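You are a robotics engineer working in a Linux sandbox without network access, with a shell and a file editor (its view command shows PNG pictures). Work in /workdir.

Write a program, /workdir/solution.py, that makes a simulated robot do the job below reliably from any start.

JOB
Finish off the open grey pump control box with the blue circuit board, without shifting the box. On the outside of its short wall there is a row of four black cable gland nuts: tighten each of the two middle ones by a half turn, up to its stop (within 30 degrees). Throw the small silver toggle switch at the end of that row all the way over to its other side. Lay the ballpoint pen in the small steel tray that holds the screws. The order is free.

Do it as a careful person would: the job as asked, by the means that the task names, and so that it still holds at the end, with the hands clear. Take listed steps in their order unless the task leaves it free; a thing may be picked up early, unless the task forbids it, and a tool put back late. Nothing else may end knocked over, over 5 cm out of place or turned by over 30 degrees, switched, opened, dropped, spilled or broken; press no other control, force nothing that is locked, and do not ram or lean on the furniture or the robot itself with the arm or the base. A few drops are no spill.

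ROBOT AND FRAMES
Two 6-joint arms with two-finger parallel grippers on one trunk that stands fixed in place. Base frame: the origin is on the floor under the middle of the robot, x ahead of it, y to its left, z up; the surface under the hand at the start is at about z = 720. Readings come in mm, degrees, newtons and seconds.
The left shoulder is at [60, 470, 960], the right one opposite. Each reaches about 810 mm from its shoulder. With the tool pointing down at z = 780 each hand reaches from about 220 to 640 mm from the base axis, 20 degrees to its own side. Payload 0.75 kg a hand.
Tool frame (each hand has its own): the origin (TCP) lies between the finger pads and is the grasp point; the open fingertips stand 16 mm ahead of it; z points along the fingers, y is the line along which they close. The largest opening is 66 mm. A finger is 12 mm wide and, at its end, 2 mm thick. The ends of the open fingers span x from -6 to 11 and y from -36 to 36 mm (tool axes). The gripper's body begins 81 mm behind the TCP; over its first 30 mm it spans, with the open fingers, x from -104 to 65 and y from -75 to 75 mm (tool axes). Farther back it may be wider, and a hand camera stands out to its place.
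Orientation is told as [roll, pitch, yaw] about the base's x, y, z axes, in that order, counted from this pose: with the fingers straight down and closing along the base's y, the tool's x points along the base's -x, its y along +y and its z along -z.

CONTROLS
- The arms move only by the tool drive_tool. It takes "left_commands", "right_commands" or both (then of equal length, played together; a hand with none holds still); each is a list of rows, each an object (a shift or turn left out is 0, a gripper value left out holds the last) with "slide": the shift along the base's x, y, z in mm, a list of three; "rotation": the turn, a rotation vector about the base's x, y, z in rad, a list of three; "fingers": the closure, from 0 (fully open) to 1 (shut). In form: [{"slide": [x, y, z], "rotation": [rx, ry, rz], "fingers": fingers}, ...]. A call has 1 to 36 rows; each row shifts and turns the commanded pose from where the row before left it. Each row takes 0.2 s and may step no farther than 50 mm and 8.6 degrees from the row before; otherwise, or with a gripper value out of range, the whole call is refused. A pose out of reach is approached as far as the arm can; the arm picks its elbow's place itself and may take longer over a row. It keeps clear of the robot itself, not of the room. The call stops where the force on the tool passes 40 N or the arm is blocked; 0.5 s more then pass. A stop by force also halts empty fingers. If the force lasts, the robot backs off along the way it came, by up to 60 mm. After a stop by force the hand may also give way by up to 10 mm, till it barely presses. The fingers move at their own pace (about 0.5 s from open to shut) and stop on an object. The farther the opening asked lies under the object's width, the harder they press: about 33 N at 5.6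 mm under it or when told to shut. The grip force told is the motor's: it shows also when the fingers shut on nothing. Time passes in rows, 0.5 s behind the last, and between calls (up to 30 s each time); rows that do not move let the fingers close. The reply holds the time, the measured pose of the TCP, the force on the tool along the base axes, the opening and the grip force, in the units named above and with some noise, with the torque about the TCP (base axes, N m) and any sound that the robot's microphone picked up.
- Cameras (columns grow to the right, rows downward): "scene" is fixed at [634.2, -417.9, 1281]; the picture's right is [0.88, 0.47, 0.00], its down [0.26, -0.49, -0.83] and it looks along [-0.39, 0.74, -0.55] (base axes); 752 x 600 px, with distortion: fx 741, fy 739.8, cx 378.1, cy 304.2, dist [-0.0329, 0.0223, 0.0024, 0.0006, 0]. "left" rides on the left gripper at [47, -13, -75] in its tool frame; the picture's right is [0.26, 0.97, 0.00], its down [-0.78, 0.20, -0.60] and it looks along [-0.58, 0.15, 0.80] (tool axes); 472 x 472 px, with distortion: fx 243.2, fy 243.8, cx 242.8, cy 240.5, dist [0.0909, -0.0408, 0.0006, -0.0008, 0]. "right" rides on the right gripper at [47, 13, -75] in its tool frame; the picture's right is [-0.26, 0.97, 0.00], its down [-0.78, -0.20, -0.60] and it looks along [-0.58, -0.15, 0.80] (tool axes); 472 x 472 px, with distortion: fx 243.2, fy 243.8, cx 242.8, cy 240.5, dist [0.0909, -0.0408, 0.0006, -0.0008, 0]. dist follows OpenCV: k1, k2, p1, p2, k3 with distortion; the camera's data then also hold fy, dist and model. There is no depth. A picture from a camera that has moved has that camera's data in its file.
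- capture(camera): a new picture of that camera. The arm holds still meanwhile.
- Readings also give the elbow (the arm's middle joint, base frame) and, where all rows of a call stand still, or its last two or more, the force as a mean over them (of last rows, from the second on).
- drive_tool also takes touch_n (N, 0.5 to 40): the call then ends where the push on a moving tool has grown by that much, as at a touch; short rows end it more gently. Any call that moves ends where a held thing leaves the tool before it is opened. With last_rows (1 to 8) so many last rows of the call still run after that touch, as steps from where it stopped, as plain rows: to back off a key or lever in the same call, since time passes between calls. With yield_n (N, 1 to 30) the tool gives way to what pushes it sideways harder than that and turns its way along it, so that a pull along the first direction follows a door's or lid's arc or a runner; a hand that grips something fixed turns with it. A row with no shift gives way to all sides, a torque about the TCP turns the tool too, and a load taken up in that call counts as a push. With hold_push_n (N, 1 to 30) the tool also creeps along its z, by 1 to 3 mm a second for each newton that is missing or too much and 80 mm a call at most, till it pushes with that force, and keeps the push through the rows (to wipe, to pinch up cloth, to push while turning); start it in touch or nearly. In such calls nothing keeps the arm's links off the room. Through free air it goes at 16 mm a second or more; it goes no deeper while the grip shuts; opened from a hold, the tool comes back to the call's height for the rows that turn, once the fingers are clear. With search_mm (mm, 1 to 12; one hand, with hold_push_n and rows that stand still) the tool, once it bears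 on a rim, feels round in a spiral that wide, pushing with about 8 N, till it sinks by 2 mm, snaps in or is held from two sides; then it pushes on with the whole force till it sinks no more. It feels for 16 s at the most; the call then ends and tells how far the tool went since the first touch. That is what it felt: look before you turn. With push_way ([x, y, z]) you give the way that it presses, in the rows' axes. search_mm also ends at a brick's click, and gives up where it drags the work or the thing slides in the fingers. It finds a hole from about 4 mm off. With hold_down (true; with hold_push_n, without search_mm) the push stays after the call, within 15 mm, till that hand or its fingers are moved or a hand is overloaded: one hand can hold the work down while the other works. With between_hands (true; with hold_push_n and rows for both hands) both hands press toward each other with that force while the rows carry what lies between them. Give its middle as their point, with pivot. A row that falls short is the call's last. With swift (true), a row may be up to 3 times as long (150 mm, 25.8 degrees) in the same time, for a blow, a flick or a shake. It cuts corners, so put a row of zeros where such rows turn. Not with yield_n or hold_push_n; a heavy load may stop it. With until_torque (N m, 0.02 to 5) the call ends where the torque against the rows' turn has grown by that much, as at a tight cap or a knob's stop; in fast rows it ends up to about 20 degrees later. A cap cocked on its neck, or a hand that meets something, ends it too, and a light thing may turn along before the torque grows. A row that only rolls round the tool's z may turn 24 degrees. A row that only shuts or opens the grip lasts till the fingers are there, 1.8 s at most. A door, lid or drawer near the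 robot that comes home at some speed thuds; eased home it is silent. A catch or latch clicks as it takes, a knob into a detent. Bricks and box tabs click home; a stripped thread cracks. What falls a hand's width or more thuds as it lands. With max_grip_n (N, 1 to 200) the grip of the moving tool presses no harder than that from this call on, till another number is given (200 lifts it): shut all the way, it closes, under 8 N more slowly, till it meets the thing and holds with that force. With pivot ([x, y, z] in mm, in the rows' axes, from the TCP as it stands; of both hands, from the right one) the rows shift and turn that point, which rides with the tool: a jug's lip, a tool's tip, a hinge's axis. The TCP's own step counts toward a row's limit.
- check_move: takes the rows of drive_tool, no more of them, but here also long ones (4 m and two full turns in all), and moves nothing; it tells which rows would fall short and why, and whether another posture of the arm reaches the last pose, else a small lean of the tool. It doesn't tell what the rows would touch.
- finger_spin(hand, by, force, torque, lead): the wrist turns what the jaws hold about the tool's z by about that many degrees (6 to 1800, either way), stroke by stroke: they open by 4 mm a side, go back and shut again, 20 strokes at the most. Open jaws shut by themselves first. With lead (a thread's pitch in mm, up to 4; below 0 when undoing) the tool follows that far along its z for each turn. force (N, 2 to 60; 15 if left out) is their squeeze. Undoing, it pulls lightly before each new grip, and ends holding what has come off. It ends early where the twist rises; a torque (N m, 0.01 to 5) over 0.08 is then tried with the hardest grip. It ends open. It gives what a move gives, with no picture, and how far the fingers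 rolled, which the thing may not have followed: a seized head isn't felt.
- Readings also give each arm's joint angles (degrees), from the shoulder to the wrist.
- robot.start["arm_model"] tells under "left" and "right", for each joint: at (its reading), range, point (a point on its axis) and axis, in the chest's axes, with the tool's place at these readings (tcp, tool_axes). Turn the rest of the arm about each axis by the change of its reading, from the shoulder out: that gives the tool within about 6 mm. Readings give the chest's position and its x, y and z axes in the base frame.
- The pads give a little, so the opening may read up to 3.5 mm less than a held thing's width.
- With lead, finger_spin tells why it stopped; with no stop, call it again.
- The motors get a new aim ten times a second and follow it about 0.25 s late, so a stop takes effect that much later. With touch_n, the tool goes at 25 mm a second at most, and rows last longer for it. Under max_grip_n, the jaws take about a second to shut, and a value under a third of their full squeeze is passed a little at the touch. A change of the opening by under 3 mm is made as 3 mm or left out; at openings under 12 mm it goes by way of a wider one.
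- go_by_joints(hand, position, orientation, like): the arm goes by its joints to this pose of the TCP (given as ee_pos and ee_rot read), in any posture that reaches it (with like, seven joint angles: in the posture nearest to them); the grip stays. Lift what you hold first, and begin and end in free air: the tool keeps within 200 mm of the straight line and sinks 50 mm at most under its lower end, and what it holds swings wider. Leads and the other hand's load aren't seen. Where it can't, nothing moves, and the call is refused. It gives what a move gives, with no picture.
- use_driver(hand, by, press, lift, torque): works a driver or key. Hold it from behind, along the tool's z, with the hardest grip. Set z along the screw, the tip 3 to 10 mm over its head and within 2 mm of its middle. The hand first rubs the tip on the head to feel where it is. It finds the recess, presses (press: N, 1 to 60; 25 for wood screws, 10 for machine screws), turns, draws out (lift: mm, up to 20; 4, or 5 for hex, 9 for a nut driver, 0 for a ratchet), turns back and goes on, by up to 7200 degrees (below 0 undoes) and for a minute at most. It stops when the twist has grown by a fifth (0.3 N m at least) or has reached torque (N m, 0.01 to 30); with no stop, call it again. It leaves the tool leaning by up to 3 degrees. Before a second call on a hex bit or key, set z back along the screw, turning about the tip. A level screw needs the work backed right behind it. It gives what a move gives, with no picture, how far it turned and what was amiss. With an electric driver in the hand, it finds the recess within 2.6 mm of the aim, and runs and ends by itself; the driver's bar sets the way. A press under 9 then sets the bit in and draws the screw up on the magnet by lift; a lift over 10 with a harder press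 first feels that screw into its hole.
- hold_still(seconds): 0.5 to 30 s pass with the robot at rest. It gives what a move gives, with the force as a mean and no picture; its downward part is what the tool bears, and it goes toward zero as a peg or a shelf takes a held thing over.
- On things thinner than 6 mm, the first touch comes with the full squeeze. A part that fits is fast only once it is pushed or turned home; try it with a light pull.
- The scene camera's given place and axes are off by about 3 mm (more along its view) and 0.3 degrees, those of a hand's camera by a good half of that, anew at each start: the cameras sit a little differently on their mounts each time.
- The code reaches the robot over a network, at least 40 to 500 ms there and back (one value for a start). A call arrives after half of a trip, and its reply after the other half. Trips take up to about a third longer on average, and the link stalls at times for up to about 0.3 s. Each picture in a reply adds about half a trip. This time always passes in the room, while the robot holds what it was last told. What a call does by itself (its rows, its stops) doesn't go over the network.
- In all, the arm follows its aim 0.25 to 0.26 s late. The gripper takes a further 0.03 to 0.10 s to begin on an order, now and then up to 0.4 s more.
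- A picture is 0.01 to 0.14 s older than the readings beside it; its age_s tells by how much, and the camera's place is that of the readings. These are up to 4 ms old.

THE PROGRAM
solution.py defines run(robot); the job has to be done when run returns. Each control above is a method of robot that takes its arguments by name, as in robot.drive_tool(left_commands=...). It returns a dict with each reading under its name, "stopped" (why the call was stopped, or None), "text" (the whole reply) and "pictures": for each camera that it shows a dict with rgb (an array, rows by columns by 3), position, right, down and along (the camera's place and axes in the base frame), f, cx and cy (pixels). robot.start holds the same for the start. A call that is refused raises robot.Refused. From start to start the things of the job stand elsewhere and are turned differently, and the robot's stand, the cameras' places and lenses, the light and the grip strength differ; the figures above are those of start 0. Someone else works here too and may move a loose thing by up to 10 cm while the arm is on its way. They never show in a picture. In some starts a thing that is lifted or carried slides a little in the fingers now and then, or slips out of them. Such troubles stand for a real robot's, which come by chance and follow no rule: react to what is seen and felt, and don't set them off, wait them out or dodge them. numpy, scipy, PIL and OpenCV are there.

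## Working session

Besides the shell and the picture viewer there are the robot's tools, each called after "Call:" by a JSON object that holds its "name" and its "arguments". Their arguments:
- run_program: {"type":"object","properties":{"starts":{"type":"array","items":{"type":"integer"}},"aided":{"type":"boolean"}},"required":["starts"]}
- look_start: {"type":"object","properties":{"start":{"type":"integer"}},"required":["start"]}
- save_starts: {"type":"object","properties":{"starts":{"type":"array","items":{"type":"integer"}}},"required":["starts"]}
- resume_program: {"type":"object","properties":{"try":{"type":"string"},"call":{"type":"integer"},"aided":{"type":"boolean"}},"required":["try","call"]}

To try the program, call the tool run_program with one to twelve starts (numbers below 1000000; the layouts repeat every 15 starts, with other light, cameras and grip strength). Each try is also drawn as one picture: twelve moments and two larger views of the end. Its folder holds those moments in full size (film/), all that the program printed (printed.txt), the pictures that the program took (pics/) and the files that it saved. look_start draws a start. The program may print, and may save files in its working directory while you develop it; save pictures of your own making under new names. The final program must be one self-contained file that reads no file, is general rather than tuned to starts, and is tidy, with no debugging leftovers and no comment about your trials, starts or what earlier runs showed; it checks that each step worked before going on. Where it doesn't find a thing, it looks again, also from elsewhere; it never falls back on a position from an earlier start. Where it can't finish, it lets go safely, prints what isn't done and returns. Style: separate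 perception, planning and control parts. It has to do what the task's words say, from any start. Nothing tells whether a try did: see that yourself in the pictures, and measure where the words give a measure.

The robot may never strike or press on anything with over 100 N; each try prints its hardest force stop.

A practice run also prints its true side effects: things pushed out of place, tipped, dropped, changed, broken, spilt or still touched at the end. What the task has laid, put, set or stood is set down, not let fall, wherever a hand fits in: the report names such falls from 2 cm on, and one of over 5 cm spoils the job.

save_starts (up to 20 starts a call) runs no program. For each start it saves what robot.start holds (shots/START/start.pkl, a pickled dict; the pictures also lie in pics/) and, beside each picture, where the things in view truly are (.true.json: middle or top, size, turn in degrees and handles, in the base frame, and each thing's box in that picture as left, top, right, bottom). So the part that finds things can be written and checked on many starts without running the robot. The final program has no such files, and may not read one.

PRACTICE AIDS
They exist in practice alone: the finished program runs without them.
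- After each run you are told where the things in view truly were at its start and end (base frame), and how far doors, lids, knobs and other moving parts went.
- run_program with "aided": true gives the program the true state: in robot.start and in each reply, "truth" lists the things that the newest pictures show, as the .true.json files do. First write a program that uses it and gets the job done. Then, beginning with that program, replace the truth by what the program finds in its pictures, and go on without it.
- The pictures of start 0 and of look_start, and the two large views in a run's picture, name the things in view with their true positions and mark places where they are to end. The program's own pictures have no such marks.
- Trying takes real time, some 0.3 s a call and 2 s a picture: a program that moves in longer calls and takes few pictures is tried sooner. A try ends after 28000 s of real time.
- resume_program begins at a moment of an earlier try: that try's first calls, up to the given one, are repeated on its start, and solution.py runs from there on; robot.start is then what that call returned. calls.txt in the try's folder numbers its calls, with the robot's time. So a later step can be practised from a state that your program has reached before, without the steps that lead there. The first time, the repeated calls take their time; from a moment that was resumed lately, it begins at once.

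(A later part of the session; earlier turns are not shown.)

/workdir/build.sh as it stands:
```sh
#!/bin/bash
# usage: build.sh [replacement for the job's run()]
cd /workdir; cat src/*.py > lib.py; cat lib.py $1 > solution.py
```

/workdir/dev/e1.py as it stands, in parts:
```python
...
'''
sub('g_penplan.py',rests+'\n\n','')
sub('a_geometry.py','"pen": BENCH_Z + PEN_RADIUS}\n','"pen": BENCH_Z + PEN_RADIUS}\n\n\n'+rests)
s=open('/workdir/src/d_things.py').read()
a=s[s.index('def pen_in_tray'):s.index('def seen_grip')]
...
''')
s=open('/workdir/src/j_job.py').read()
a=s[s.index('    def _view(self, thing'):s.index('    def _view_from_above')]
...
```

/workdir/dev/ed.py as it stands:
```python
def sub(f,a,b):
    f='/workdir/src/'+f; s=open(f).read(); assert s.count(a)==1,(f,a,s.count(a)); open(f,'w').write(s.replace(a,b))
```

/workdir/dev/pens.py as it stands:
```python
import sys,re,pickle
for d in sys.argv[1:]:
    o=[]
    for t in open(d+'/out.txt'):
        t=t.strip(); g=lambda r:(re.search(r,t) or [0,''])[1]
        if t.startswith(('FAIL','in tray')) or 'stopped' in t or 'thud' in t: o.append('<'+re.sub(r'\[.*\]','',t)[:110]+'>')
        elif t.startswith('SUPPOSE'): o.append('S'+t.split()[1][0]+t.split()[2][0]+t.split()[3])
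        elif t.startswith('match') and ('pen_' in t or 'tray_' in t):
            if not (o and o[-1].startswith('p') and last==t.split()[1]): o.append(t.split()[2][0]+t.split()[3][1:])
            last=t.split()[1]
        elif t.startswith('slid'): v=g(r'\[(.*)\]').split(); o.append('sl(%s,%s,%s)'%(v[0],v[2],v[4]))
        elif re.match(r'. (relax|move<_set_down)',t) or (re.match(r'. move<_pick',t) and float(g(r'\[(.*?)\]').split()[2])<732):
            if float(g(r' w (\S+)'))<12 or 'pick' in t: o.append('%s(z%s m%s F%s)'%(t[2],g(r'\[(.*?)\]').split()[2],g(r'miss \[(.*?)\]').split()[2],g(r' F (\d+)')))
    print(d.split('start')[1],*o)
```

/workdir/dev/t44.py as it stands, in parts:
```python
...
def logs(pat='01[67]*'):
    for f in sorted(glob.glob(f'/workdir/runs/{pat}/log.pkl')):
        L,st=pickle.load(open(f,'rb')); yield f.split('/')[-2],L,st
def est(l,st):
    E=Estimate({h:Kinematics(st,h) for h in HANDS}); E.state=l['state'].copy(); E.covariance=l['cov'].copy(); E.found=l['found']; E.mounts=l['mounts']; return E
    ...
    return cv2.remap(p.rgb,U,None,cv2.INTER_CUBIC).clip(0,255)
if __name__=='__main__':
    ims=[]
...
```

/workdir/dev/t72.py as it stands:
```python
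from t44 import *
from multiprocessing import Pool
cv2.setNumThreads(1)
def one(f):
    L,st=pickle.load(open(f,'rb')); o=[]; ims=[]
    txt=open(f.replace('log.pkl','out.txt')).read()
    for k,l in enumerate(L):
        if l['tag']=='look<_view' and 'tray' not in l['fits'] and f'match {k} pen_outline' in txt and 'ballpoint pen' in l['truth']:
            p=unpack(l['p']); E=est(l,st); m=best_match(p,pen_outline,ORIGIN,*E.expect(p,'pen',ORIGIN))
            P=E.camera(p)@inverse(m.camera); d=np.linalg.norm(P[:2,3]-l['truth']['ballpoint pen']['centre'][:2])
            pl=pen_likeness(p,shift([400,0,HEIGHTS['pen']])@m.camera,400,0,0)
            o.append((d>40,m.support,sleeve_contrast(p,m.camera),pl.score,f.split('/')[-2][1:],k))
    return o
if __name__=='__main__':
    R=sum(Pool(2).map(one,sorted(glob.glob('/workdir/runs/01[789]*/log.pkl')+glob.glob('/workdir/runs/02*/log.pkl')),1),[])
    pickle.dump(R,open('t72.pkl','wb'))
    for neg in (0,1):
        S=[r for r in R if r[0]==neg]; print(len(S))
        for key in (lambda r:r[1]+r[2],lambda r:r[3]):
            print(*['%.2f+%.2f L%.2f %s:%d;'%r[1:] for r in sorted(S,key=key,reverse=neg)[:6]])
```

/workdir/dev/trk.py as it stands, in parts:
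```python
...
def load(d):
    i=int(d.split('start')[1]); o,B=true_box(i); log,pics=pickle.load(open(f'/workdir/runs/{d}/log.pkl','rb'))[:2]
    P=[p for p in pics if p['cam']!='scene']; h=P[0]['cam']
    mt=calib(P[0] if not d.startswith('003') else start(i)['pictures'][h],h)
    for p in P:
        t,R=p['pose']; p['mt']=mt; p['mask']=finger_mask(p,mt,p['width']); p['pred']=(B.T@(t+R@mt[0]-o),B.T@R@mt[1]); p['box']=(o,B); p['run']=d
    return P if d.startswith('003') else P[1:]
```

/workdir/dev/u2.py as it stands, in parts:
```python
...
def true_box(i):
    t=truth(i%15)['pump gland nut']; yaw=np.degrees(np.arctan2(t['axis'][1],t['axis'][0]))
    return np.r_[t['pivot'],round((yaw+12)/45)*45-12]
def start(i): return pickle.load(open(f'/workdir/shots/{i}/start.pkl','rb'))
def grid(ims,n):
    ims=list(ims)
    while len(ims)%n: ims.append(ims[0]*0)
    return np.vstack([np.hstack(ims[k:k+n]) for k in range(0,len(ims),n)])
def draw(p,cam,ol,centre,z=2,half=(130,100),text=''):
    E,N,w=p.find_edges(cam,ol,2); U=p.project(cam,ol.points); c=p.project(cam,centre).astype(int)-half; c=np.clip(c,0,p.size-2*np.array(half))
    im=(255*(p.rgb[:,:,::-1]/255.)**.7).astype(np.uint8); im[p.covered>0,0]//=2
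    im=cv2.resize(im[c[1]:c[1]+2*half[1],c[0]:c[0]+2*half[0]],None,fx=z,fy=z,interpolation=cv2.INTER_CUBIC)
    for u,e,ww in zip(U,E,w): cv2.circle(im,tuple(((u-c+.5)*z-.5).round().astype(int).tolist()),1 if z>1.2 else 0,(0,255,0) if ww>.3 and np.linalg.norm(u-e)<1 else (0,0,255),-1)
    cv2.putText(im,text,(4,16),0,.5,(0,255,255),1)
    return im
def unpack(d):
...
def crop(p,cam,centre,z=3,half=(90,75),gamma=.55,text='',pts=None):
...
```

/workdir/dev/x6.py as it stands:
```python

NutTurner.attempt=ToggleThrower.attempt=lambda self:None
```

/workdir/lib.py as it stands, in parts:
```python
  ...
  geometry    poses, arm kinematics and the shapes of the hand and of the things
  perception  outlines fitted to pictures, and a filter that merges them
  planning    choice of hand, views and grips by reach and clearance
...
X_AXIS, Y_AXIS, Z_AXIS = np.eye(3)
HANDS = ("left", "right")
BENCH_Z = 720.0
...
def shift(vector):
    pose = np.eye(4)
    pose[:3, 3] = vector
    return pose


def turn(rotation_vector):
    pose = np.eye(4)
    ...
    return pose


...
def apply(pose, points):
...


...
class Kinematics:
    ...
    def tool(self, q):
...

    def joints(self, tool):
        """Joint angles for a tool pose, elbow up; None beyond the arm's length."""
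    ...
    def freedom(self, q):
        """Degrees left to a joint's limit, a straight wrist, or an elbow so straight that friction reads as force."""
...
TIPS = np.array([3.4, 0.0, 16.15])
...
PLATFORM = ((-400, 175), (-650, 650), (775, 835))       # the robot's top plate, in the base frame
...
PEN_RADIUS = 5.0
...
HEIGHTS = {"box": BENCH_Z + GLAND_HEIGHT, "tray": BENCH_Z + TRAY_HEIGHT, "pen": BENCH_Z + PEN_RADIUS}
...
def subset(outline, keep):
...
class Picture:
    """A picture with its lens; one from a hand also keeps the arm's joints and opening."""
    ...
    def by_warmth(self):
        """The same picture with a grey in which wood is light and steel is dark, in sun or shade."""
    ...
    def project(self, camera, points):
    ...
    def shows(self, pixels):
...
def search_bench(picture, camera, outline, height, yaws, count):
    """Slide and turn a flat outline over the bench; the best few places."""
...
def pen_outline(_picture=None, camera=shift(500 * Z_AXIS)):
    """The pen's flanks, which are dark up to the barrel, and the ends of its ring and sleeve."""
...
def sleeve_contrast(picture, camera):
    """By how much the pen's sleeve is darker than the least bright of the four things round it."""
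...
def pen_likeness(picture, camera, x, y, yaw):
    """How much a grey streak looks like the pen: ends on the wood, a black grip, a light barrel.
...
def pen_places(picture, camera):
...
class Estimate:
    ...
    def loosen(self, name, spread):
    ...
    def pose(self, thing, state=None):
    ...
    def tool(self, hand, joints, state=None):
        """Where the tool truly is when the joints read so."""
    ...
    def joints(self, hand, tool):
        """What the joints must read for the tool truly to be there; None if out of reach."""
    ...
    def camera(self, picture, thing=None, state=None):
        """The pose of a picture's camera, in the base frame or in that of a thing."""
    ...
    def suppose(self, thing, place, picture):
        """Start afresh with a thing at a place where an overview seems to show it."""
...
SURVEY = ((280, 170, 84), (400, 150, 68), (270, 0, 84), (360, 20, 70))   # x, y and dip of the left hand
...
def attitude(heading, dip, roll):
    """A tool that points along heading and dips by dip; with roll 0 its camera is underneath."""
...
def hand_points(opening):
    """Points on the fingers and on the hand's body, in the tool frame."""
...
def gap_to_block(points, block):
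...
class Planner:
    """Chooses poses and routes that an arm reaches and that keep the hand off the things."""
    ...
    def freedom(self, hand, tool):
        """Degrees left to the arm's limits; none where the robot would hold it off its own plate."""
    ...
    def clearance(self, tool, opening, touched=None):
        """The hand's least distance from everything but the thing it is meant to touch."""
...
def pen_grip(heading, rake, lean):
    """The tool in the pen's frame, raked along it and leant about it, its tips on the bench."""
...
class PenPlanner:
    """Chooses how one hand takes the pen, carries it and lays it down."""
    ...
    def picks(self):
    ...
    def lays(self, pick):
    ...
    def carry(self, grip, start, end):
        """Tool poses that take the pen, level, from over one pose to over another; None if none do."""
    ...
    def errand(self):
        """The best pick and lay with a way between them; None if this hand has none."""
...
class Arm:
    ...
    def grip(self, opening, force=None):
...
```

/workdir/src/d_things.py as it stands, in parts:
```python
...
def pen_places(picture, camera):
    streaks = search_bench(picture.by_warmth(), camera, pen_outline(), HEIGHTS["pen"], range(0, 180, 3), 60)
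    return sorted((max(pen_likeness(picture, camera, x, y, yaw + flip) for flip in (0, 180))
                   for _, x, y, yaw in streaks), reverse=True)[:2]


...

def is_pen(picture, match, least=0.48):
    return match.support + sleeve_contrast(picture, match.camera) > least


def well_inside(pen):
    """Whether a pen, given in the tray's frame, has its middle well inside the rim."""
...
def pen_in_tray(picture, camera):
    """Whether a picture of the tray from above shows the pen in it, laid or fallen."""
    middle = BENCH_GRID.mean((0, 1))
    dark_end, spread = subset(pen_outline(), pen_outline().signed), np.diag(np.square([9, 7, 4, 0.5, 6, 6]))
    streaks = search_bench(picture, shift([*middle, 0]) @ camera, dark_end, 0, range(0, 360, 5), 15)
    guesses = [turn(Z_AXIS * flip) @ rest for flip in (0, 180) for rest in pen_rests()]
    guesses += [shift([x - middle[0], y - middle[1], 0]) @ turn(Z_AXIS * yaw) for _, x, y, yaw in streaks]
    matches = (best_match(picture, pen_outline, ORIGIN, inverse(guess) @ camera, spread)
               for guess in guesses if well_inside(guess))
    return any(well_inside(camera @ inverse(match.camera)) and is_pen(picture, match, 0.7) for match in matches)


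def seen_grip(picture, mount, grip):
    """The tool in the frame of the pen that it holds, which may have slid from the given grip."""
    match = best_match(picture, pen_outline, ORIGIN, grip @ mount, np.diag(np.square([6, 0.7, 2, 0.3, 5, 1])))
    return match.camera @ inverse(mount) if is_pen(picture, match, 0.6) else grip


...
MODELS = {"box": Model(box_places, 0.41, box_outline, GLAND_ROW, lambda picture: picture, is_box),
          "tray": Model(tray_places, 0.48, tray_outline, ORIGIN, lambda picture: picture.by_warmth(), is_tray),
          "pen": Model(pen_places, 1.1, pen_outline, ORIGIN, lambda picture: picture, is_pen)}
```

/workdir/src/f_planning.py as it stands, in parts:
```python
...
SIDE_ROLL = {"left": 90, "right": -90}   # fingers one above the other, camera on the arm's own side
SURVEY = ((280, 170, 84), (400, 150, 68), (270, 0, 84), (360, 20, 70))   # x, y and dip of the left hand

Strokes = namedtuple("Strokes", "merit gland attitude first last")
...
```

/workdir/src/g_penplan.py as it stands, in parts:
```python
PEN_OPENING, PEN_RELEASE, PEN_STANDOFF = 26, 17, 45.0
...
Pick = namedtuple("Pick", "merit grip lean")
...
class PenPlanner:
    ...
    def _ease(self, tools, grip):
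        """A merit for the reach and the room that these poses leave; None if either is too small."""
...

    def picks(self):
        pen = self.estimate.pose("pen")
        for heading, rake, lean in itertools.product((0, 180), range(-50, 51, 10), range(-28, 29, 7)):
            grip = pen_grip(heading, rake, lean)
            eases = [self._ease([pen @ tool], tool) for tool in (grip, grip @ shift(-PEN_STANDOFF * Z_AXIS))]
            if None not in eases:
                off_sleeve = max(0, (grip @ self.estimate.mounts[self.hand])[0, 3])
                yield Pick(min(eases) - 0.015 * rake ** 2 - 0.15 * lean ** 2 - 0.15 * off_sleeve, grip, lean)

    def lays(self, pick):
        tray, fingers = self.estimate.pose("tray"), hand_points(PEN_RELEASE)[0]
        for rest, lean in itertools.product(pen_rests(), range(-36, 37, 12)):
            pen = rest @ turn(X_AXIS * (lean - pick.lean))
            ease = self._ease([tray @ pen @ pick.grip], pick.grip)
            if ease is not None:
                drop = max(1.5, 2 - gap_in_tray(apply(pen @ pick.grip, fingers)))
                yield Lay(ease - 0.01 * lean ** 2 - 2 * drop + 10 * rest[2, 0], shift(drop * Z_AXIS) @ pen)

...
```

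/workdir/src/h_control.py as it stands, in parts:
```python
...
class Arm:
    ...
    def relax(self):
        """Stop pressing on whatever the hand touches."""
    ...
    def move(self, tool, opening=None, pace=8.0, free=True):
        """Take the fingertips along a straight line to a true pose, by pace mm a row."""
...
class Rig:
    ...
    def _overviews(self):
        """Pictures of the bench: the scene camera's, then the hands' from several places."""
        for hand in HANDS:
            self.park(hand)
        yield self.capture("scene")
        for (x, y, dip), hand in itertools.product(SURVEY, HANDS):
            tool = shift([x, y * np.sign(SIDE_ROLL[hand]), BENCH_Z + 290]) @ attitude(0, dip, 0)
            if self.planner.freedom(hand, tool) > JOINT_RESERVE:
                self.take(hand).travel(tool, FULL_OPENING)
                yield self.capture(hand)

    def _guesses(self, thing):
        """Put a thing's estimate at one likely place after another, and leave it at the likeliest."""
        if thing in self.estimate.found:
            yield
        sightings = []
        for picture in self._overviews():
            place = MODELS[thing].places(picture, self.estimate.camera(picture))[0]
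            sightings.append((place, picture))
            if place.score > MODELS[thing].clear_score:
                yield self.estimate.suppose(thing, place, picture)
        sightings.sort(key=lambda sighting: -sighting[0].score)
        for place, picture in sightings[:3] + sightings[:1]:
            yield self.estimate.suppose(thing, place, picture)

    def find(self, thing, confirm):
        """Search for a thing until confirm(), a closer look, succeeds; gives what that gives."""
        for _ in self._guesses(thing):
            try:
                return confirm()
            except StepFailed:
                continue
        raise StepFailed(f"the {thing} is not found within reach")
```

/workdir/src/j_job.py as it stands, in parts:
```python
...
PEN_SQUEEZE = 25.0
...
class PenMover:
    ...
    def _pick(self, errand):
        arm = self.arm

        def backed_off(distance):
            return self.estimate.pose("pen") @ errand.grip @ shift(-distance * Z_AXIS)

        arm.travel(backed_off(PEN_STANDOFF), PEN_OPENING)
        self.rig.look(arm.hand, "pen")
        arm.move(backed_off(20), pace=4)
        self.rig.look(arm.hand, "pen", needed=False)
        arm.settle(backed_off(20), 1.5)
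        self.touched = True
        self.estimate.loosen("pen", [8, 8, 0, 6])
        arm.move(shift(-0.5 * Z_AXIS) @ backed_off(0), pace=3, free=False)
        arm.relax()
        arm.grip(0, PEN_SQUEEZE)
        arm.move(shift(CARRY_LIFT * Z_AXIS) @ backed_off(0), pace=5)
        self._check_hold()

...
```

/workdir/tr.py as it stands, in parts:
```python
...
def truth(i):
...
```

```bash
cd /workdir; python dev/pens.py runs/025_start103 | sed 's/the pen is not seen where it should be/pen?/g; s/the tray is not seen where it should be/tray?/g; s/<in tray False>/N/g' | cut -c1-500; grep SUPP runs/025_start103/out.txt | head; cd dev; cat > t70.py <<'E'
from t44 import *
L,st=pickle.load(open('/workdir/runs/025_start103/log.pkl','rb'))
ims=[]
for k in range(39,45):
    l=L[k]; p=unpack(l['p']); im=p.rgb.astype(np.uint8)[:,:,::-1].copy(); E=est(l,st)
    u=p.project(E.camera(p),np.array([227,-241,725.])); cv2.circle(im,tuple(u.astype(int).tolist()),45,(0,255,0),1)
    im=cv2.resize(im,(400,400)); cv2.putText(im,'%d %s %s'%(k,p.name,l['tag']),(4,14),0,.5,(0,255,255),1); ims.append(im)
for k in (52,61):
    l=L[k]; p=unpack(l['p']); E=est(l,st); cam=l['fits'].get('pen',E.camera(p,'pen'))
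    ims.append(draw(p,cam,pen_outline(p,cam),np.array([0.,0,0]),2,(100,100),str(k)))
cv2.imwrite('/workdir/v/t70.png',grid(ims,4))
E
python t70.py
```

```text
103 Sbs0.51 Sts0.63 t.91 Spr0.88 p.31 p.26 p.27 <FAIL pen?> Spr0.84 p.72 t.75 p.73 p.72 <FAIL pen?> t.92 p.82 t.7 p.75 p.71 p.75 p.78 m(z730.4 m8.6 F7) r(z732. m1.6 F2) <FAIL it is not between the fingers> t.92 t.87 p.64 N t.9 p.64 N t.93 p.58 N p.84 t.7 p.69 p.7 p.75 p.71 m(z731.3 m9.8 F12) r(z731.6 m0.2 F10) <FAIL it is not between the fingers> t.92 t.93 p.64 N t.9 p.66 N t.94 p.58 N p.86 t.71 p.64 p.67 p.72 p.73 p.73 m(z729.8 m8.3 F15) r(z731. m1.2 F0) <FAIL it is not between the fingers> t.9
SUPPOSE box scene 0.51 [558. -98. -12.5]
SUPPOSE tray scene 0.63 [358. 88. 124.]
SUPPOSE pen right 0.88 [ 463.2 -376. 93. ]
SUPPOSE pen right 0.84 [ 509.2 -148.8 84. ]
```

View /workdir/v/t70.png

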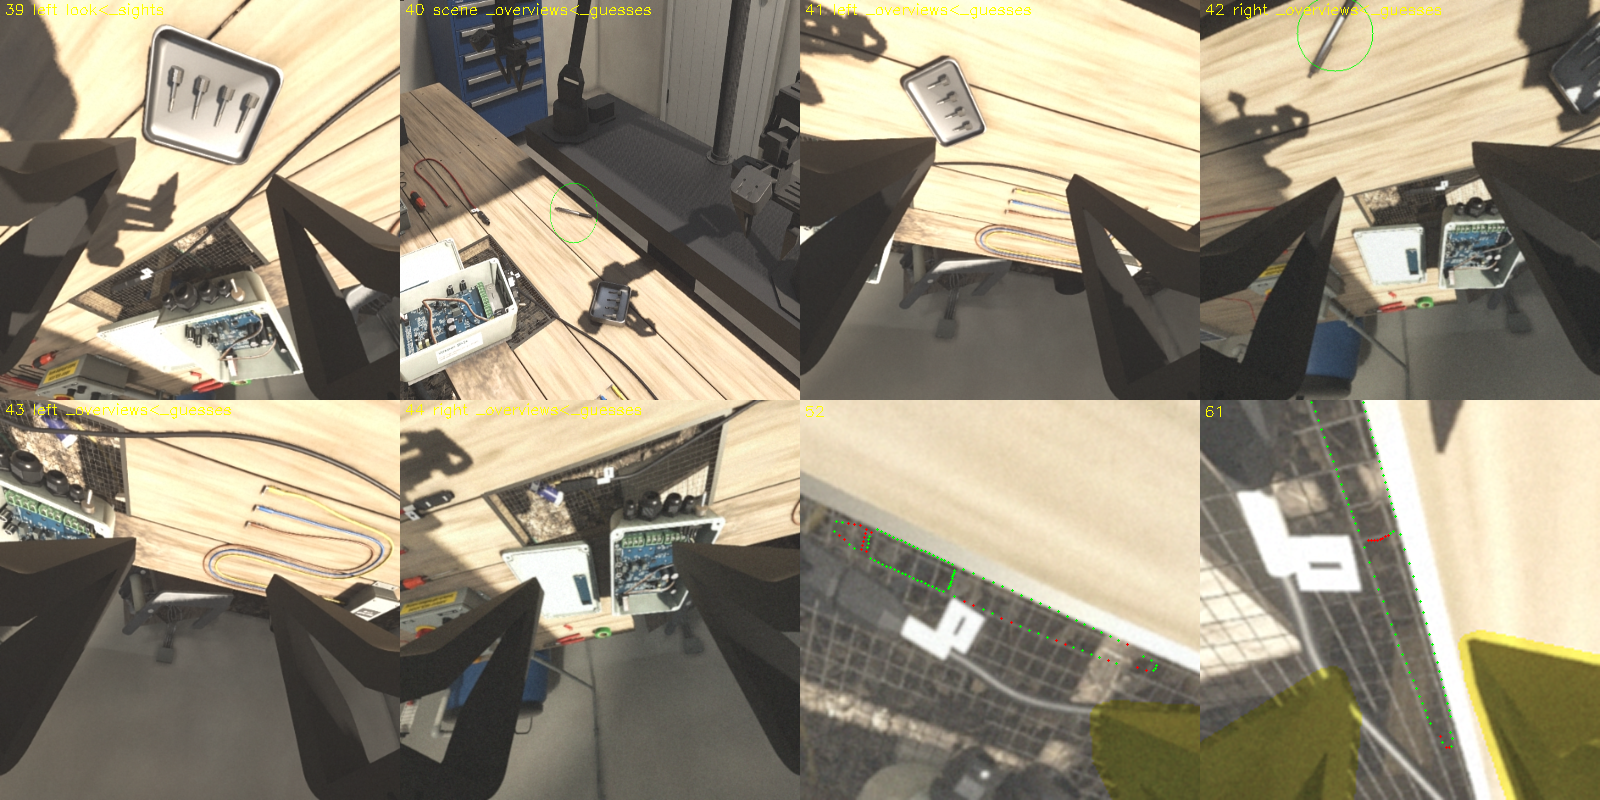

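```bash
cd /workdir/dev; cat > t78.py <<'E'
from t44 import *
L,st=pickle.load(open('/workdir/runs/025_start73/log.pkl','rb')); E=est(L[43],st); P=PenPlanner(Planner(E),'right')
print(E.state[12:24])
for p in P.picks():
    ls=[l.merit for l in P.lays(p)]; print('lean',p.lean,'rake %d'%np.degrees(np.arcsin(p.grip[0,2])),'h',int(np.sign(p.grip[0,0])),'m%d'%p.merit,int(max(ls,default=-999)),end='; ')
e=P.errand(); print('\nchosen',e.merit,np.degrees(np.arcsin(e.grip[:2,2])))
L,st=pickle.load(open('/workdir/runs/025_start103/log.pkl','rb'))
ims=[]
for k in (2,40,42):
    l=L[k]; p=unpack(l['p']); E=est(l,st); cam=E.camera(p); print(k,np.array(pen_places(p,cam)), np.array(max(pen_likeness(p,cam,227+dx,-241+dy,-59+d) for dx in (-5,0,5) for dy in (-5,0,5) for d in (-3,0,3))))
    ims.append(crop(p,cam,[227,-241,725],4,(60,50),.8))
cv2.imwrite('/workdir/v/t70.png',grid(ims,3))
for k in (52,54,57,60,61,67):
    l=L[k]; p=unpack(l['p']); c=l['fits']['pen']; print(k,round(sleeve_contrast(p,c),2),round(pen_likeness(p,shift([400,0,725])@c,400,0,0).score,2),end='; ')
E
python t78.py
```

```text
[-1.49 -0.28  0.22  4.24  1.46  0.67  2.31 -2.86  2.85  0.25 -0.41  0.13]
lean -28 rake 0 h -1 m-52 36; lean -28 rake -9 h -1 m-51 54; lean -28 rake -19 h -1 m-55 62; lean -21 rake -19 h -1 m-4 62; lean -28 rake -29 h -1 m-74 65; lean -21 rake -29 h -1 m-15 65; lean -14 rake -29 h -1 m20 65; lean -28 rake -10 h 1 m-59 52; lean -28 rake -20 h 1 m-66 60; lean -21 rake -20 h 1 m-14 60; lean -28 rake -30 h 1 m-82 65; lean -21 rake -30 h 1 m-24 65; lean -14 rake -40 h 1 m-21 66; 
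chosen 48.038736191225105 [-20.   -19.68]
2 [[   0.87  225.77 -248.13  300.  ]
 [   0.78  793.18 -100.23   78.  ]] [   0.96  225.29 -249.17  -62.  ]
40 [[   0.78  794.19  -97.7    78.  ]
 [   0.73  688.16 -287.37  165.  ]] [   0.96  224.98 -248.    -62.  ]
42 [[   0.71  514.   -308.    180.  ]
 [   0.6   691.87 -136.05  183.  ]] [   0.53  228.43 -248.48  -56.  ]
52 -0.02 0.23; 54 0.2 0.15; 57 0.05 0.19; 60 0.04 0.15; 61 -0.11 0.17; 67 0.07 0.27; 
```

View /workdir/v/t70.png

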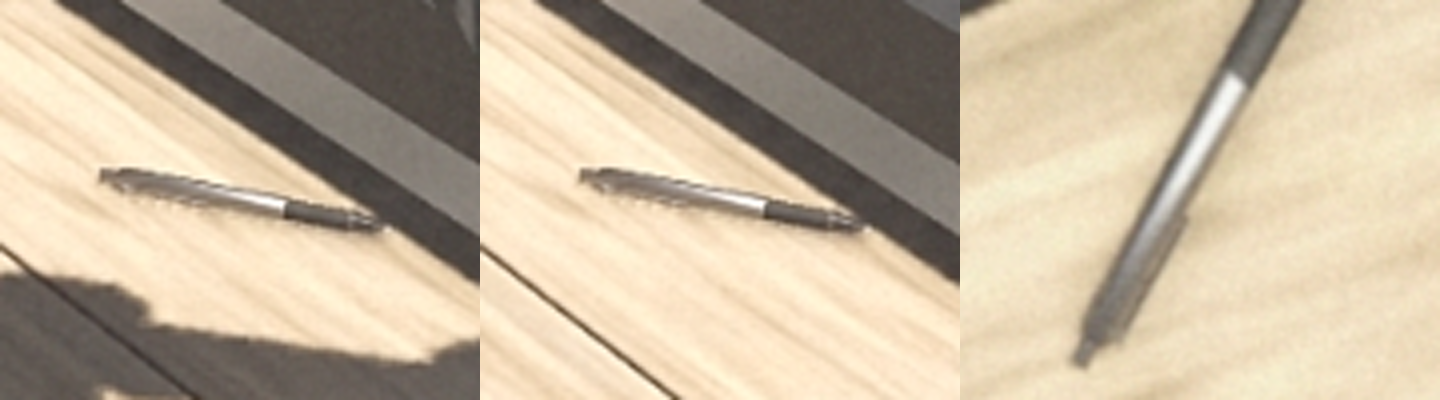

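```bash
cd /workdir/dev; cat > t79.py <<'E'
from t44 import *
from multiprocessing import Pool
cv2.setNumThreads(1)
def cases():
    out=[]
    for i in range(75):
        S=start(i); p=Picture('scene',S['pictures']['scene']); d=dict(p.__dict__); d['rgb']=p.rgb.astype(np.uint8); del d['grey']
        t=truth(i%15)['ballpoint pen']; out.append((f's{i}',d,p.told_pose,t))
    for name,L,st in logs('02[345]*'):
        for k,l in enumerate(L):
            if ('overv' in l['tag'] or (k==2 and name[:3]=='025')) and 'ballpoint pen' in l['truth'] and '50' not in name[-2:]:
                p=unpack(l['p']); cam=est(l,st).camera(p); t=l['truth']['ballpoint pen']
                if p.shows(p.project(cam,apply(shift(t['centre'])@turn(Z_AXIS*t['yaw']),[[-70,0,0],[0,0,0],[70,0,0]]))).all(): out.append((f'{name[1:]}:{k}',l['p'],cam,t))
    return out
def one(c):
    n,d,cam,t=c; p=unpack(d); o=[]
    full=pen_outline(); dark=subset(full,full.signed)
    for q,ol,yaws in ((p.by_warmth(),full,range(0,180,3)),(p,dark,range(0,360,4)),(p,full,range(0,360,3))):
        S=search_bench(q,cam,ol,HEIGHTS['pen'],yaws,60)
        R=[max(pen_likeness(p,cam,x,y,yaw+f) for f in (0,180)) for _,x,y,yaw in S]
        top=np.argsort([-r.score for r in R])[:6]
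        o.append([(k,R[k].score,max(pen_likeness(p,cam,R[k].x,R[k].y,R[k].yaw+a) for a in (-3,-1.5,0,1.5,3)).score,np.hypot(R[k].x-t['centre'][0],R[k].y-t['centre'][1])<30) for k in top])
    return n,o
if __name__=='__main__':
    C=cases(); pickle.dump(C,open('pencases.pkl','wb')); R=Pool(2).map(one,C,1); pickle.dump(R,open('t79.pkl','wb')); print(len(R))
    for m in range(3):
        T={n:max([(r[2],r[0]) for r in o[m] if r[3]],default=(0,99)) for n,o in R}; F={n:max([r[2] for r in o[m] if not r[3]]) for n,o in R}
        print(m,'missed',sum(v[0]==0 for v in T.values()),'rank>30',sum(30<v[1]<99 for v in T.values()),'low',[(n,round(v[0],2)) for n,v in T.items() if v[0]<1.1][:14],'false',np.sort(list(F.values()))[::-1][:5])
E
time python t79.py; cat > t78.py <<'E'
from t44 import *
L,st=pickle.load(open('/workdir/runs/025_start73/log.pkl','rb')); E=est(L[43],st); P=PenPlanner(Planner(E),'right'); K=E.kinematics['right']; print(K.limits.T)
p=max(P.picks(),key=lambda p:p.merit); e0=P._ease
def ease(tools,g):
    if len(tools)>3: f=[P.planner.freedom('right',t) for t in tools]; k=np.argmin(f); print(len(f),k,f[k],E.joints('right',tools[k]))
    return e0(tools,g)
P._ease=ease
for l in sorted(P.lays(p),key=lambda l:-l.merit)[:2]: P.carry(p.grip,E.pose('pen'),E.pose('tray')@l.pen)
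for h in (0,180):
  for r in (30,40,50):
    for le in (0,-7):
        t=E.pose('pen')@pen_grip(h,r,le); j=E.joints('right',t); print(h,r,le,j.round(),round(gap_to_block(apply(K.tool(j),hand_points(0)[1]),PLATFORM)),round(P.planner.clearance(t,26,'bench')),end=';')
E
python t78.py
```

```text
99
0 missed 4 rank>30 16 low [('s48', 0), ('s56', np.float64(0.9)), ('s64', np.float64(0.97)), ('24_start48:3', np.float64(0.74)), ('24_start48:6', 0), ('25_start103:2', np.float64(0.97)), ('25_start103:40', 0), ('25_start103:46', np.float64(0.79)), ('25_start110:2', np.float64(0.88)), ('25_start110:40', 0)] false [1.47 1.32 1.3  1.21 1.2 ]
1 missed 19 rank>30 7 low [('s0', np.float64(0.72)), ('s5', 0), ('s9', 0), ('s13', np.float64(0.95)), ('s14', 0), ('s17', np.float64(1.09)), ('s25', 0), ('s29', 0), ('s30', 0), ('s38', 0), ('s44', np.float64(0.92)), ('s47', 0), ('s48', 0), ('s56', np.float64(0.95))] false [1.34 1.3  1.06 1.04 1.03]
2 missed 25 rank>30 29 low [('s2', 0), ('s5', 0), ('s9', 0), ('s14', 0), ('s17', 0), ('s24', 0), ('s27', np.float64(1.04)), ('s29', 0), ('s32', 0), ('s38', np.float64(1.07)), ('s39', 0), ('s40', 0), ('s44', np.float64(1.09)), ('s47', 0)] false [1.25 1.13 1.04 1.03 1.02]
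[[-175. -104.    2. -175. -105. -175.]
 [ 175.   70.  178.  175.  126.  175.]]
28 22 -inf [  63.34   38.32   99.34   -6.5     9.14 -153.64]
66 39 -inf [ 72.34  57.55  59.29 -27.34  85.45 -17.94]
28 24 -inf [  61.97   41.07   96.26   29.11    6.   -178.66]
66 33 -inf [ 70.33  57.5   60.64 -22.83  90.82   4.03]
0 30 0 [ 34.  28. 140.  66.  31.  24.] -9 -4;0 30 -7 [ 34.  29. 135.  52.  36.  40.] 3 7;0 40 0 [ 27.  33. 138.  70.  40.  13.] -2 1;0 40 -7 [ 27.  34. 134.  60.  43.  27.] 9 -1;0 50 0 [ 21.  39. 136.  70.  50.   6.] 5 -26;0 50 -7 [ 22.  40. 132.  63.  52.  19.] 14 -28;180 30 0 [  35.   27.  140.   66.   31. -154.] -12 -7;180 30 -7 [  35.   29.  135.   53.   36. -138.] 0 4;180 40 0 [  28.   32.  139.   70.   40. -166.] -4 2;180 40 -7 [  28.   33.  134.   60.   43. -152.] 6 12;180 50 0 [  22.   38.  136.   71.   50. -173.] 2 -3;180 50 -7 [  23.   39.  133.   63.   52. -161.] 13 -6;
real	5m18.674s
user	10m23.085s
sys	0m1.137s
```

```bash
cd /workdir/dev; python - <<'E'
import pickle,numpy as np
R=pickle.load(open('t79.pkl','rb'))
for c in (1,2):
  for ms in ((0,),(0,1),(0,2),(0,1,2)):
    T={n:max([r[c] for m in ms for r in o[m] if r[3]],default=0) for n,o in R}; F={n:max([r[c] for m in ms for r in o[m] if not r[3]]) for n,o in R}
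    print(c,ms,'clear',sum(T[n]>1.1 and T[n]>F[n] for n in T),'wrong:',*['%s %.2f/%.2f;'%(n,T[n],F[n]) for n in T if T[n]<=F[n]])
print(*['%s %.2f/%.2f;'%(n,T[n],F[n]) for n in T if F[n]>.95])
E
```

```text
1 (0,) clear 88 wrong: s48 0.00/1.02; 24_start48:3 0.72/0.99; 24_start48:6 0.00/0.98; 25_start103:40 0.00/0.78; 25_start103:46 0.73/0.84; 25_start110:40 0.00/0.57;
1 (0, 1) clear 88 wrong: s48 0.00/1.02; 24_start48:3 0.72/0.99; 24_start48:6 0.00/0.98; 25_start103:40 0.00/0.81; 25_start103:46 0.73/0.84; 25_start110:40 0.00/0.64;
1 (0, 2) clear 88 wrong: s48 0.00/1.03; 24_start48:3 0.72/0.99; 24_start48:6 0.00/0.98; 25_start103:40 0.55/0.78; 25_start103:46 0.73/0.84; 25_start110:40 0.00/0.57;
1 (0, 1, 2) clear 88 wrong: s48 0.00/1.03; 24_start48:3 0.72/0.99; 24_start48:6 0.00/0.98; 25_start103:40 0.55/0.81; 25_start103:46 0.73/0.84; 25_start110:40 0.00/0.64;
2 (0,) clear 89 wrong: s48 0.00/1.02; 24_start48:3 0.74/0.98; 24_start48:6 0.00/0.98; 25_start103:40 0.00/0.83; 25_start103:46 0.79/0.84; 25_start110:40 0.00/0.65;
2 (0, 1) clear 89 wrong: s48 0.00/1.02; 24_start48:3 0.74/0.98; 24_start48:6 0.00/0.98; 25_start103:40 0.00/0.83; 25_start103:46 0.80/0.84; 25_start110:40 0.00/0.65;
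2 (0, 2) clear 89 wrong: s48 0.00/1.02; 24_start48:3 0.74/0.98; 24_start48:6 0.00/0.98; 25_start103:46 0.80/0.84; 25_start110:40 0.00/0.68;
2 (0, 1, 2) clear 89 wrong: s48 0.00/1.02; 24_start48:3 0.74/0.98; 24_start48:6 0.00/0.98; 25_start103:46 0.80/0.84; 25_start110:40 0.00/0.68;
s2 1.42/1.01; s4 1.63/0.99; s7 1.48/1.25; s8 1.31/1.01; s12 1.45/1.00; s16 1.49/0.97; s17 1.22/1.21; s19 1.55/0.97; s21 1.31/1.30; s25 1.41/1.34; s27 1.42/1.04; s28 1.31/1.17; s29 1.22/1.04; s30 1.41/1.01; s34 1.59/1.02; s36 1.34/1.30; s47 1.25/0.96; s48 0.00/1.02; s49 1.38/1.01; s50 1.28/0.99; s51 1.27/1.20; s53 1.38/0.99; s54 1.56/0.98; s57 1.30/1.01; s58 1.31/1.02; s62 1.39/1.04; s63 1.35/1.01; s66 1.31/1.15; s68 1.50/1.47; s69 1.37/0.95; s71 1.52/1.03; s74 1.28/0.96; 23_start53:10 1.43/0.99; 24_start48:3 0.74/0.98; 24_start48:6 0.00/0.98; 24_start48:28 1.34/0.97; 24_start58:19 1.44/1.01; 25_start101:2 1.43/0.99; 25_start102:2 1.40/1.07; 25_start106:2 1.51/1.32; 25_start107:2 1.42/1.06;
```

```bash
cd /workdir/dev; cat > t80.py <<'E'
from t44 import *
L,st=pickle.load(open('/workdir/runs/025_start103/log.pkl','rb')); E=est(L[41],st); E.state[:24]=0; P=Planner(E); p=unpack(L[41]['p']); M=E.mounts['left']
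G=np.array([(x,y,a) for x in range(210,640,25) for y in range(-400,401,25) for a in (0,45,90,135)],float)
def pts(G): return np.stack([np.c_[G[:,0]+s*np.cos(np.radians(G[:,2])),G[:,1]+s*np.sin(np.radians(G[:,2])),0*G[:,0]+725] for s in (-95,-45,0,45,95)],1)
A,B=pts(G),pts(G*[1,-1,-1])
def cover(x,y,dip,h,head=0):
    t=shift([x,y,BENCH_Z+h])@attitude(head,dip,0)
    if P.freedom('left',t)<9: return None
    c=t@M; f=lambda Q:(p.shows(p.project(c,Q)).all(1)&(np.linalg.norm(Q[:,2]-c[:3,3],axis=1)<500)).astype(int)
    return f(A)+f(B)
n=sum(c for x,y,d in SURVEY if (c:=cover(x,y,d,290)) is not None); print('now',(n>0).mean(),(n>1).mean())
C={k:c for k in itertools.product(range(200,520,40),range(-40,330,60),(90,82,74,66),(290,),(0,-25)) if (c:=cover(*k)) is not None}; print(len(C))
w=np.where(G[:,0]<450,2,1)*np.where(abs(G[:,1])<300,2,1); val=lambda n:np.average((n>0)+.5*(n>1),weights=w)
for N in (3,4,5):
    S=[]
    for it in range(4*N):
        if len(S)==N: S.pop(0)
        n=sum((C[k] for k in S),0*w); S.append(max(C,key=lambda k:val(n+C[k])))
    n=sum(C[k] for k in S); print(S,(n>0).mean(),(n>1).mean(),(n[G[:,0]<450]>0).mean())
E
python t80.py; sed -i "s/l\['tag'\]=='look<_view'/l['tag'] in ('look<_view','look<_sights')/" t72.py; python t72.py
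```

```text
now 0.7971380471380471 0.4654882154882155
367
[(240, 80, 90, 290, 0), (360, 140, 90, 290, 0), (240, 260, 90, 290, 0)] 0.8240740740740741 0.39141414141414144 0.9492424242424242
[(200, 20, 90, 290, -25), (320, 140, 90, 290, 0), (200, 260, 90, 290, -25), (360, 140, 66, 290, 0)] 0.8901515151515151 0.6014309764309764 0.9287878787878788
[(200, 140, 90, 290, 0), (360, 140, 90, 290, 0), (240, 260, 90, 290, 0), (360, 140, 66, 290, 0), (200, 80, 90, 290, -25)] 0.9284511784511784 0.7516835016835017 0.9825757575757575
177
0.49+-0.01 L0.78 17_start41:4; 0.68+-0.13 L1.03 18_start58:20; 0.65+-0.09 L0.86 18_start58:22; 0.59+-0.02 L1.16 17_start40:9; 0.47+0.30 L0.77 22_start66:46; 0.65+0.13 L1.14 20_start63:39;
0.70+0.52 L0.63 17_start41:14; 0.67+0.48 L0.65 17_start41:19; 0.47+0.30 L0.77 22_start66:46; 0.49+-0.01 L0.78 17_start41:4; 0.82+0.65 L0.78 18_start49:6; 0.78+0.48 L0.81 22_start64:42;
71
0.75+0.41 L1.39 23_start45:27; 0.72+0.41 L1.43 23_start45:15; 0.74+0.38 L1.39 23_start45:33; 0.73+0.38 L1.42 23_start45:21; 0.73+0.20 L0.15 25_start103:54; 0.70+0.22 L0.22 25_start103:97;
0.72+0.41 L1.43 23_start45:15; 0.73+0.38 L1.42 23_start45:21; 0.75+0.41 L1.39 23_start45:27; 0.74+0.38 L1.39 23_start45:33; 0.31+0.14 L0.86 25_start103:49; 0.26+-0.02 L0.78 25_start103:50;
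```

```bash
cd /workdir/dev; python - <<'E'
from ed import sub
sub('f_planning.py','''SURVEY = ((280, 170, 84), (400, 150, 68), (270, 0, 84), (360, 20, 70))   # x, y and dip of the left hand
''','''# Where the left hand looks over the bench from: x, y, heading and dip; the right hand mirrors it.
SURVEY = ((200, 140, 0, 90), (360, 140, 0, 88), (380, 140, 0, 66), (240, 260, 0, 90), (200, 60, -25, 90))
''')
sub('h_control.py','''        for (x, y, dip), hand in itertools.product(SURVEY, HANDS):
            tool = shift([x, y * np.sign(SIDE_ROLL[hand]), BENCH_Z + 290]) @ attitude(0, dip, 0)
''','''        for (x, y, heading, dip), (hand, side) in itertools.product(SURVEY, zip(HANDS, (1, -1))):
            tool = shift([x, side * y, BENCH_Z + 290]) @ attitude(side * heading, dip, 0)
''')
s=open('/workdir/src/h_control.py').read()
sub('h_control.py',s[s.index('        sightings = []'):s.index('    def find(')],'''        sightings, tried = [], []
        for picture in self._overviews():
            places = MODELS[thing].places(picture, self.estimate.camera(picture))[:2]
            sightings += [(place, picture) for place in places]
            if places[0].score > MODELS[thing].clear_score:
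                yield self.estimate.suppose(thing, places[0], picture)
        sightings.sort(key=lambda sighting: -sighting[0].score)
        for place, picture in sightings:
            if len(tried) < 8 and all(np.hypot(place.x - other.x, place.y - other.y) > 25 for other in tried):
                tried.append(place)
                yield self.estimate.suppose(thing, place, picture)
        self.estimate.suppose(thing, *sightings[0])

''')
sub('d_things.py','''def is_pen(picture, match, least=0.48):
    return match.support + sleeve_contrast(picture, match.camera) > least
''','''def pen_evidence(picture, match):
    return match.support + sleeve_contrast(picture, match.camera)


def is_pen(picture, match):
    """From far enough off for all of the pen to show, its colours have to fit as well as its edges."""
    near = np.linalg.norm(match.camera[:3, 3]) < 160
    return (match.support > 0.4 and pen_evidence(picture, match) > 0.48
            and (near or pen_likeness(picture, shift(HEIGHTS["pen"] * Z_AXIS) @ match.camera, 0, 0, 0).score > 0.5))
''')
sub('d_things.py','is_pen(picture, match, 0.7) for match in matches)','pen_evidence(picture, match) > 0.7 for match in matches)')
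sub('d_things.py','is_pen(picture, match, 0.6)','pen_evidence(picture, match) > 0.6')
sub('d_things.py','range(0, 180, 3), 60)','range(0, 180, 3), 90)')
sub('j_job.py','''        self.estimate.loosen("pen", [8, 8, 0, 6])
        arm.move(shift(-0.5 * Z_AXIS) @ backed_off(0), pace=3, free=False)
        arm.relax()
        arm.grip(0, PEN_SQUEEZE)
''','''        self.estimate.loosen("pen", [8, 8, 0, 6])
        for opening in (2 * PEN_RADIUS + 4, 0):   # leaning fingers reach deeper once they are nearly shut
            arm.move(shift(-0.5 * Z_AXIS) @ backed_off(0), pace=3, free=False)
            arm.relax()
            arm.grip(opening, PEN_SQUEEZE)
''')
s=open('/workdir/src/g_penplan.py').read()
sub('g_penplan.py',s[s.index('    def picks'):s.index('    def lays')],'''    def picks(self):
        """For each attitude of the hand, the grip nearest to the pen's middle that there is room for."""
        pen = self.estimate.pose("pen")
        outwards = np.sign(pen[0, 0]) * X_AXIS
        for heading, rake, lean in itertools.product((0, 180), range(-50, 51, 10), range(-24, 25, 6)):
            central = pen_grip(heading, rake, lean)
            for offset in (0, 8, 16):
                grip = shift(offset * outwards) @ central
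                if (ease := self._ease([pen @ grip, pen @ grip @ shift(-PEN_STANDOFF * Z_AXIS)], grip)) is not None:
                    off_sleeve = max(0, (grip @ self.estimate.mounts[self.hand])[0, 3])
                    yield Pick(ease - 0.015 * rake ** 2 - 0.15 * lean ** 2 - 0.15 * off_sleeve - offset, grip, lean)
                    break

''')
E
cd ..; ./build.sh dev/hook.py; cd dev; cat > t81.py <<'E'
from t44 import *
from multiprocessing import Pool
L,st=pickle.load(open('/workdir/runs/025_start73/log.pkl','rb')); l=L[43]; del L
def f(a):
    i,k=a; E=est(l,st); rng=np.random.default_rng(k); T=truth(i)
    if k or i!=13:
        for h in HANDS: E.state[E.slots[h]]=rng.normal(size=12)*E.ARM_SPREAD*.9
        E.state[E.slots['box']]=true_box(i)
        for n,m in (('pen','ballpoint pen'),('tray','screw tray')): E.state[E.slots[n]]=np.r_[T[m]['centre'][:2],HEIGHTS[n],T[m]['yaw']]
    R=[e for h in HANDS if (e:=PenPlanner(Planner(E),h).errand())]
    if not R: return 'NONE'
    e=max(R,key=lambda e:e.merit); return 'r%d l%d o%d%s;'%(*np.degrees(np.arcsin(e.grip[:2,2])).round(),apply(e.grip,TIPS)[0],'' if well_inside(e.release) else ' RELAY')
if __name__=='__main__':
    for i in (13,6): print(i,*Pool(2).map(f,[(i,k) for k in range(24)]))
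E
time python t81.py
```

```text
13 r-20 l-17 o0; r-20 l-17 o0; r-20 l-11 o0; r-30 l-16 o0; r-20 l-17 o0; r-20 l-11 o0; r-20 l-11 o7; r-30 l-10 o0; r-20 l-11 o0; r-20 l-11 o0; r-20 l-17 o0; r-20 l-11 o7; r-20 l-17 o0; r-20 l-11 o0; r-20 l-11 o0; r-20 l-11 o0; r-20 l-11 o0; r-20 l-11 o0; r-20 l-11 o0; r-30 l-10 o0; r-20 l-17 o7; r-20 l-11 o0; r-20 l-11 o0; r-20 l-11 o0;
6 r-30 l5 o6; r-30 l5 o-1; r-30 l5 o6; r-30 l5 o-1; r-30 l5 o6; r-30 l5 o-1; r-30 l10 o0; r-30 l5 o14; r-30 l5 o-1; r-30 l5 o-1; r-30 l10 o0; r-30 l5 o-1; r-30 l5 o-1; r-30 l10 o0; r-30 l5 o-1; r-30 l10 o0; r-30 l5 o-1; r-30 l5 o-1; r-30 l5 o-1; r-30 l5 o-1; r-30 l5 o-1; r-30 l5 o-1; r-30 l10 o0; r-30 l10 o0;
real	0m34.386s
user	1m4.894s
sys	0m0.109s
```

```bash
cd /workdir; ./build.sh "dev/x6.py dev/hook.py"; cat > dev/pp.sh <<'E'
python /workdir/dev/pens.py /workdir/runs/$1_* | sed 's/the pen is not seen where it should be/pen?/g; s/the tray is not seen where it should be/tray?/g; s/<in tray False>/N/g; s/<in tray True>/YES/' | cut -c1-${2:-600}
E
```

```text
(no output)
```

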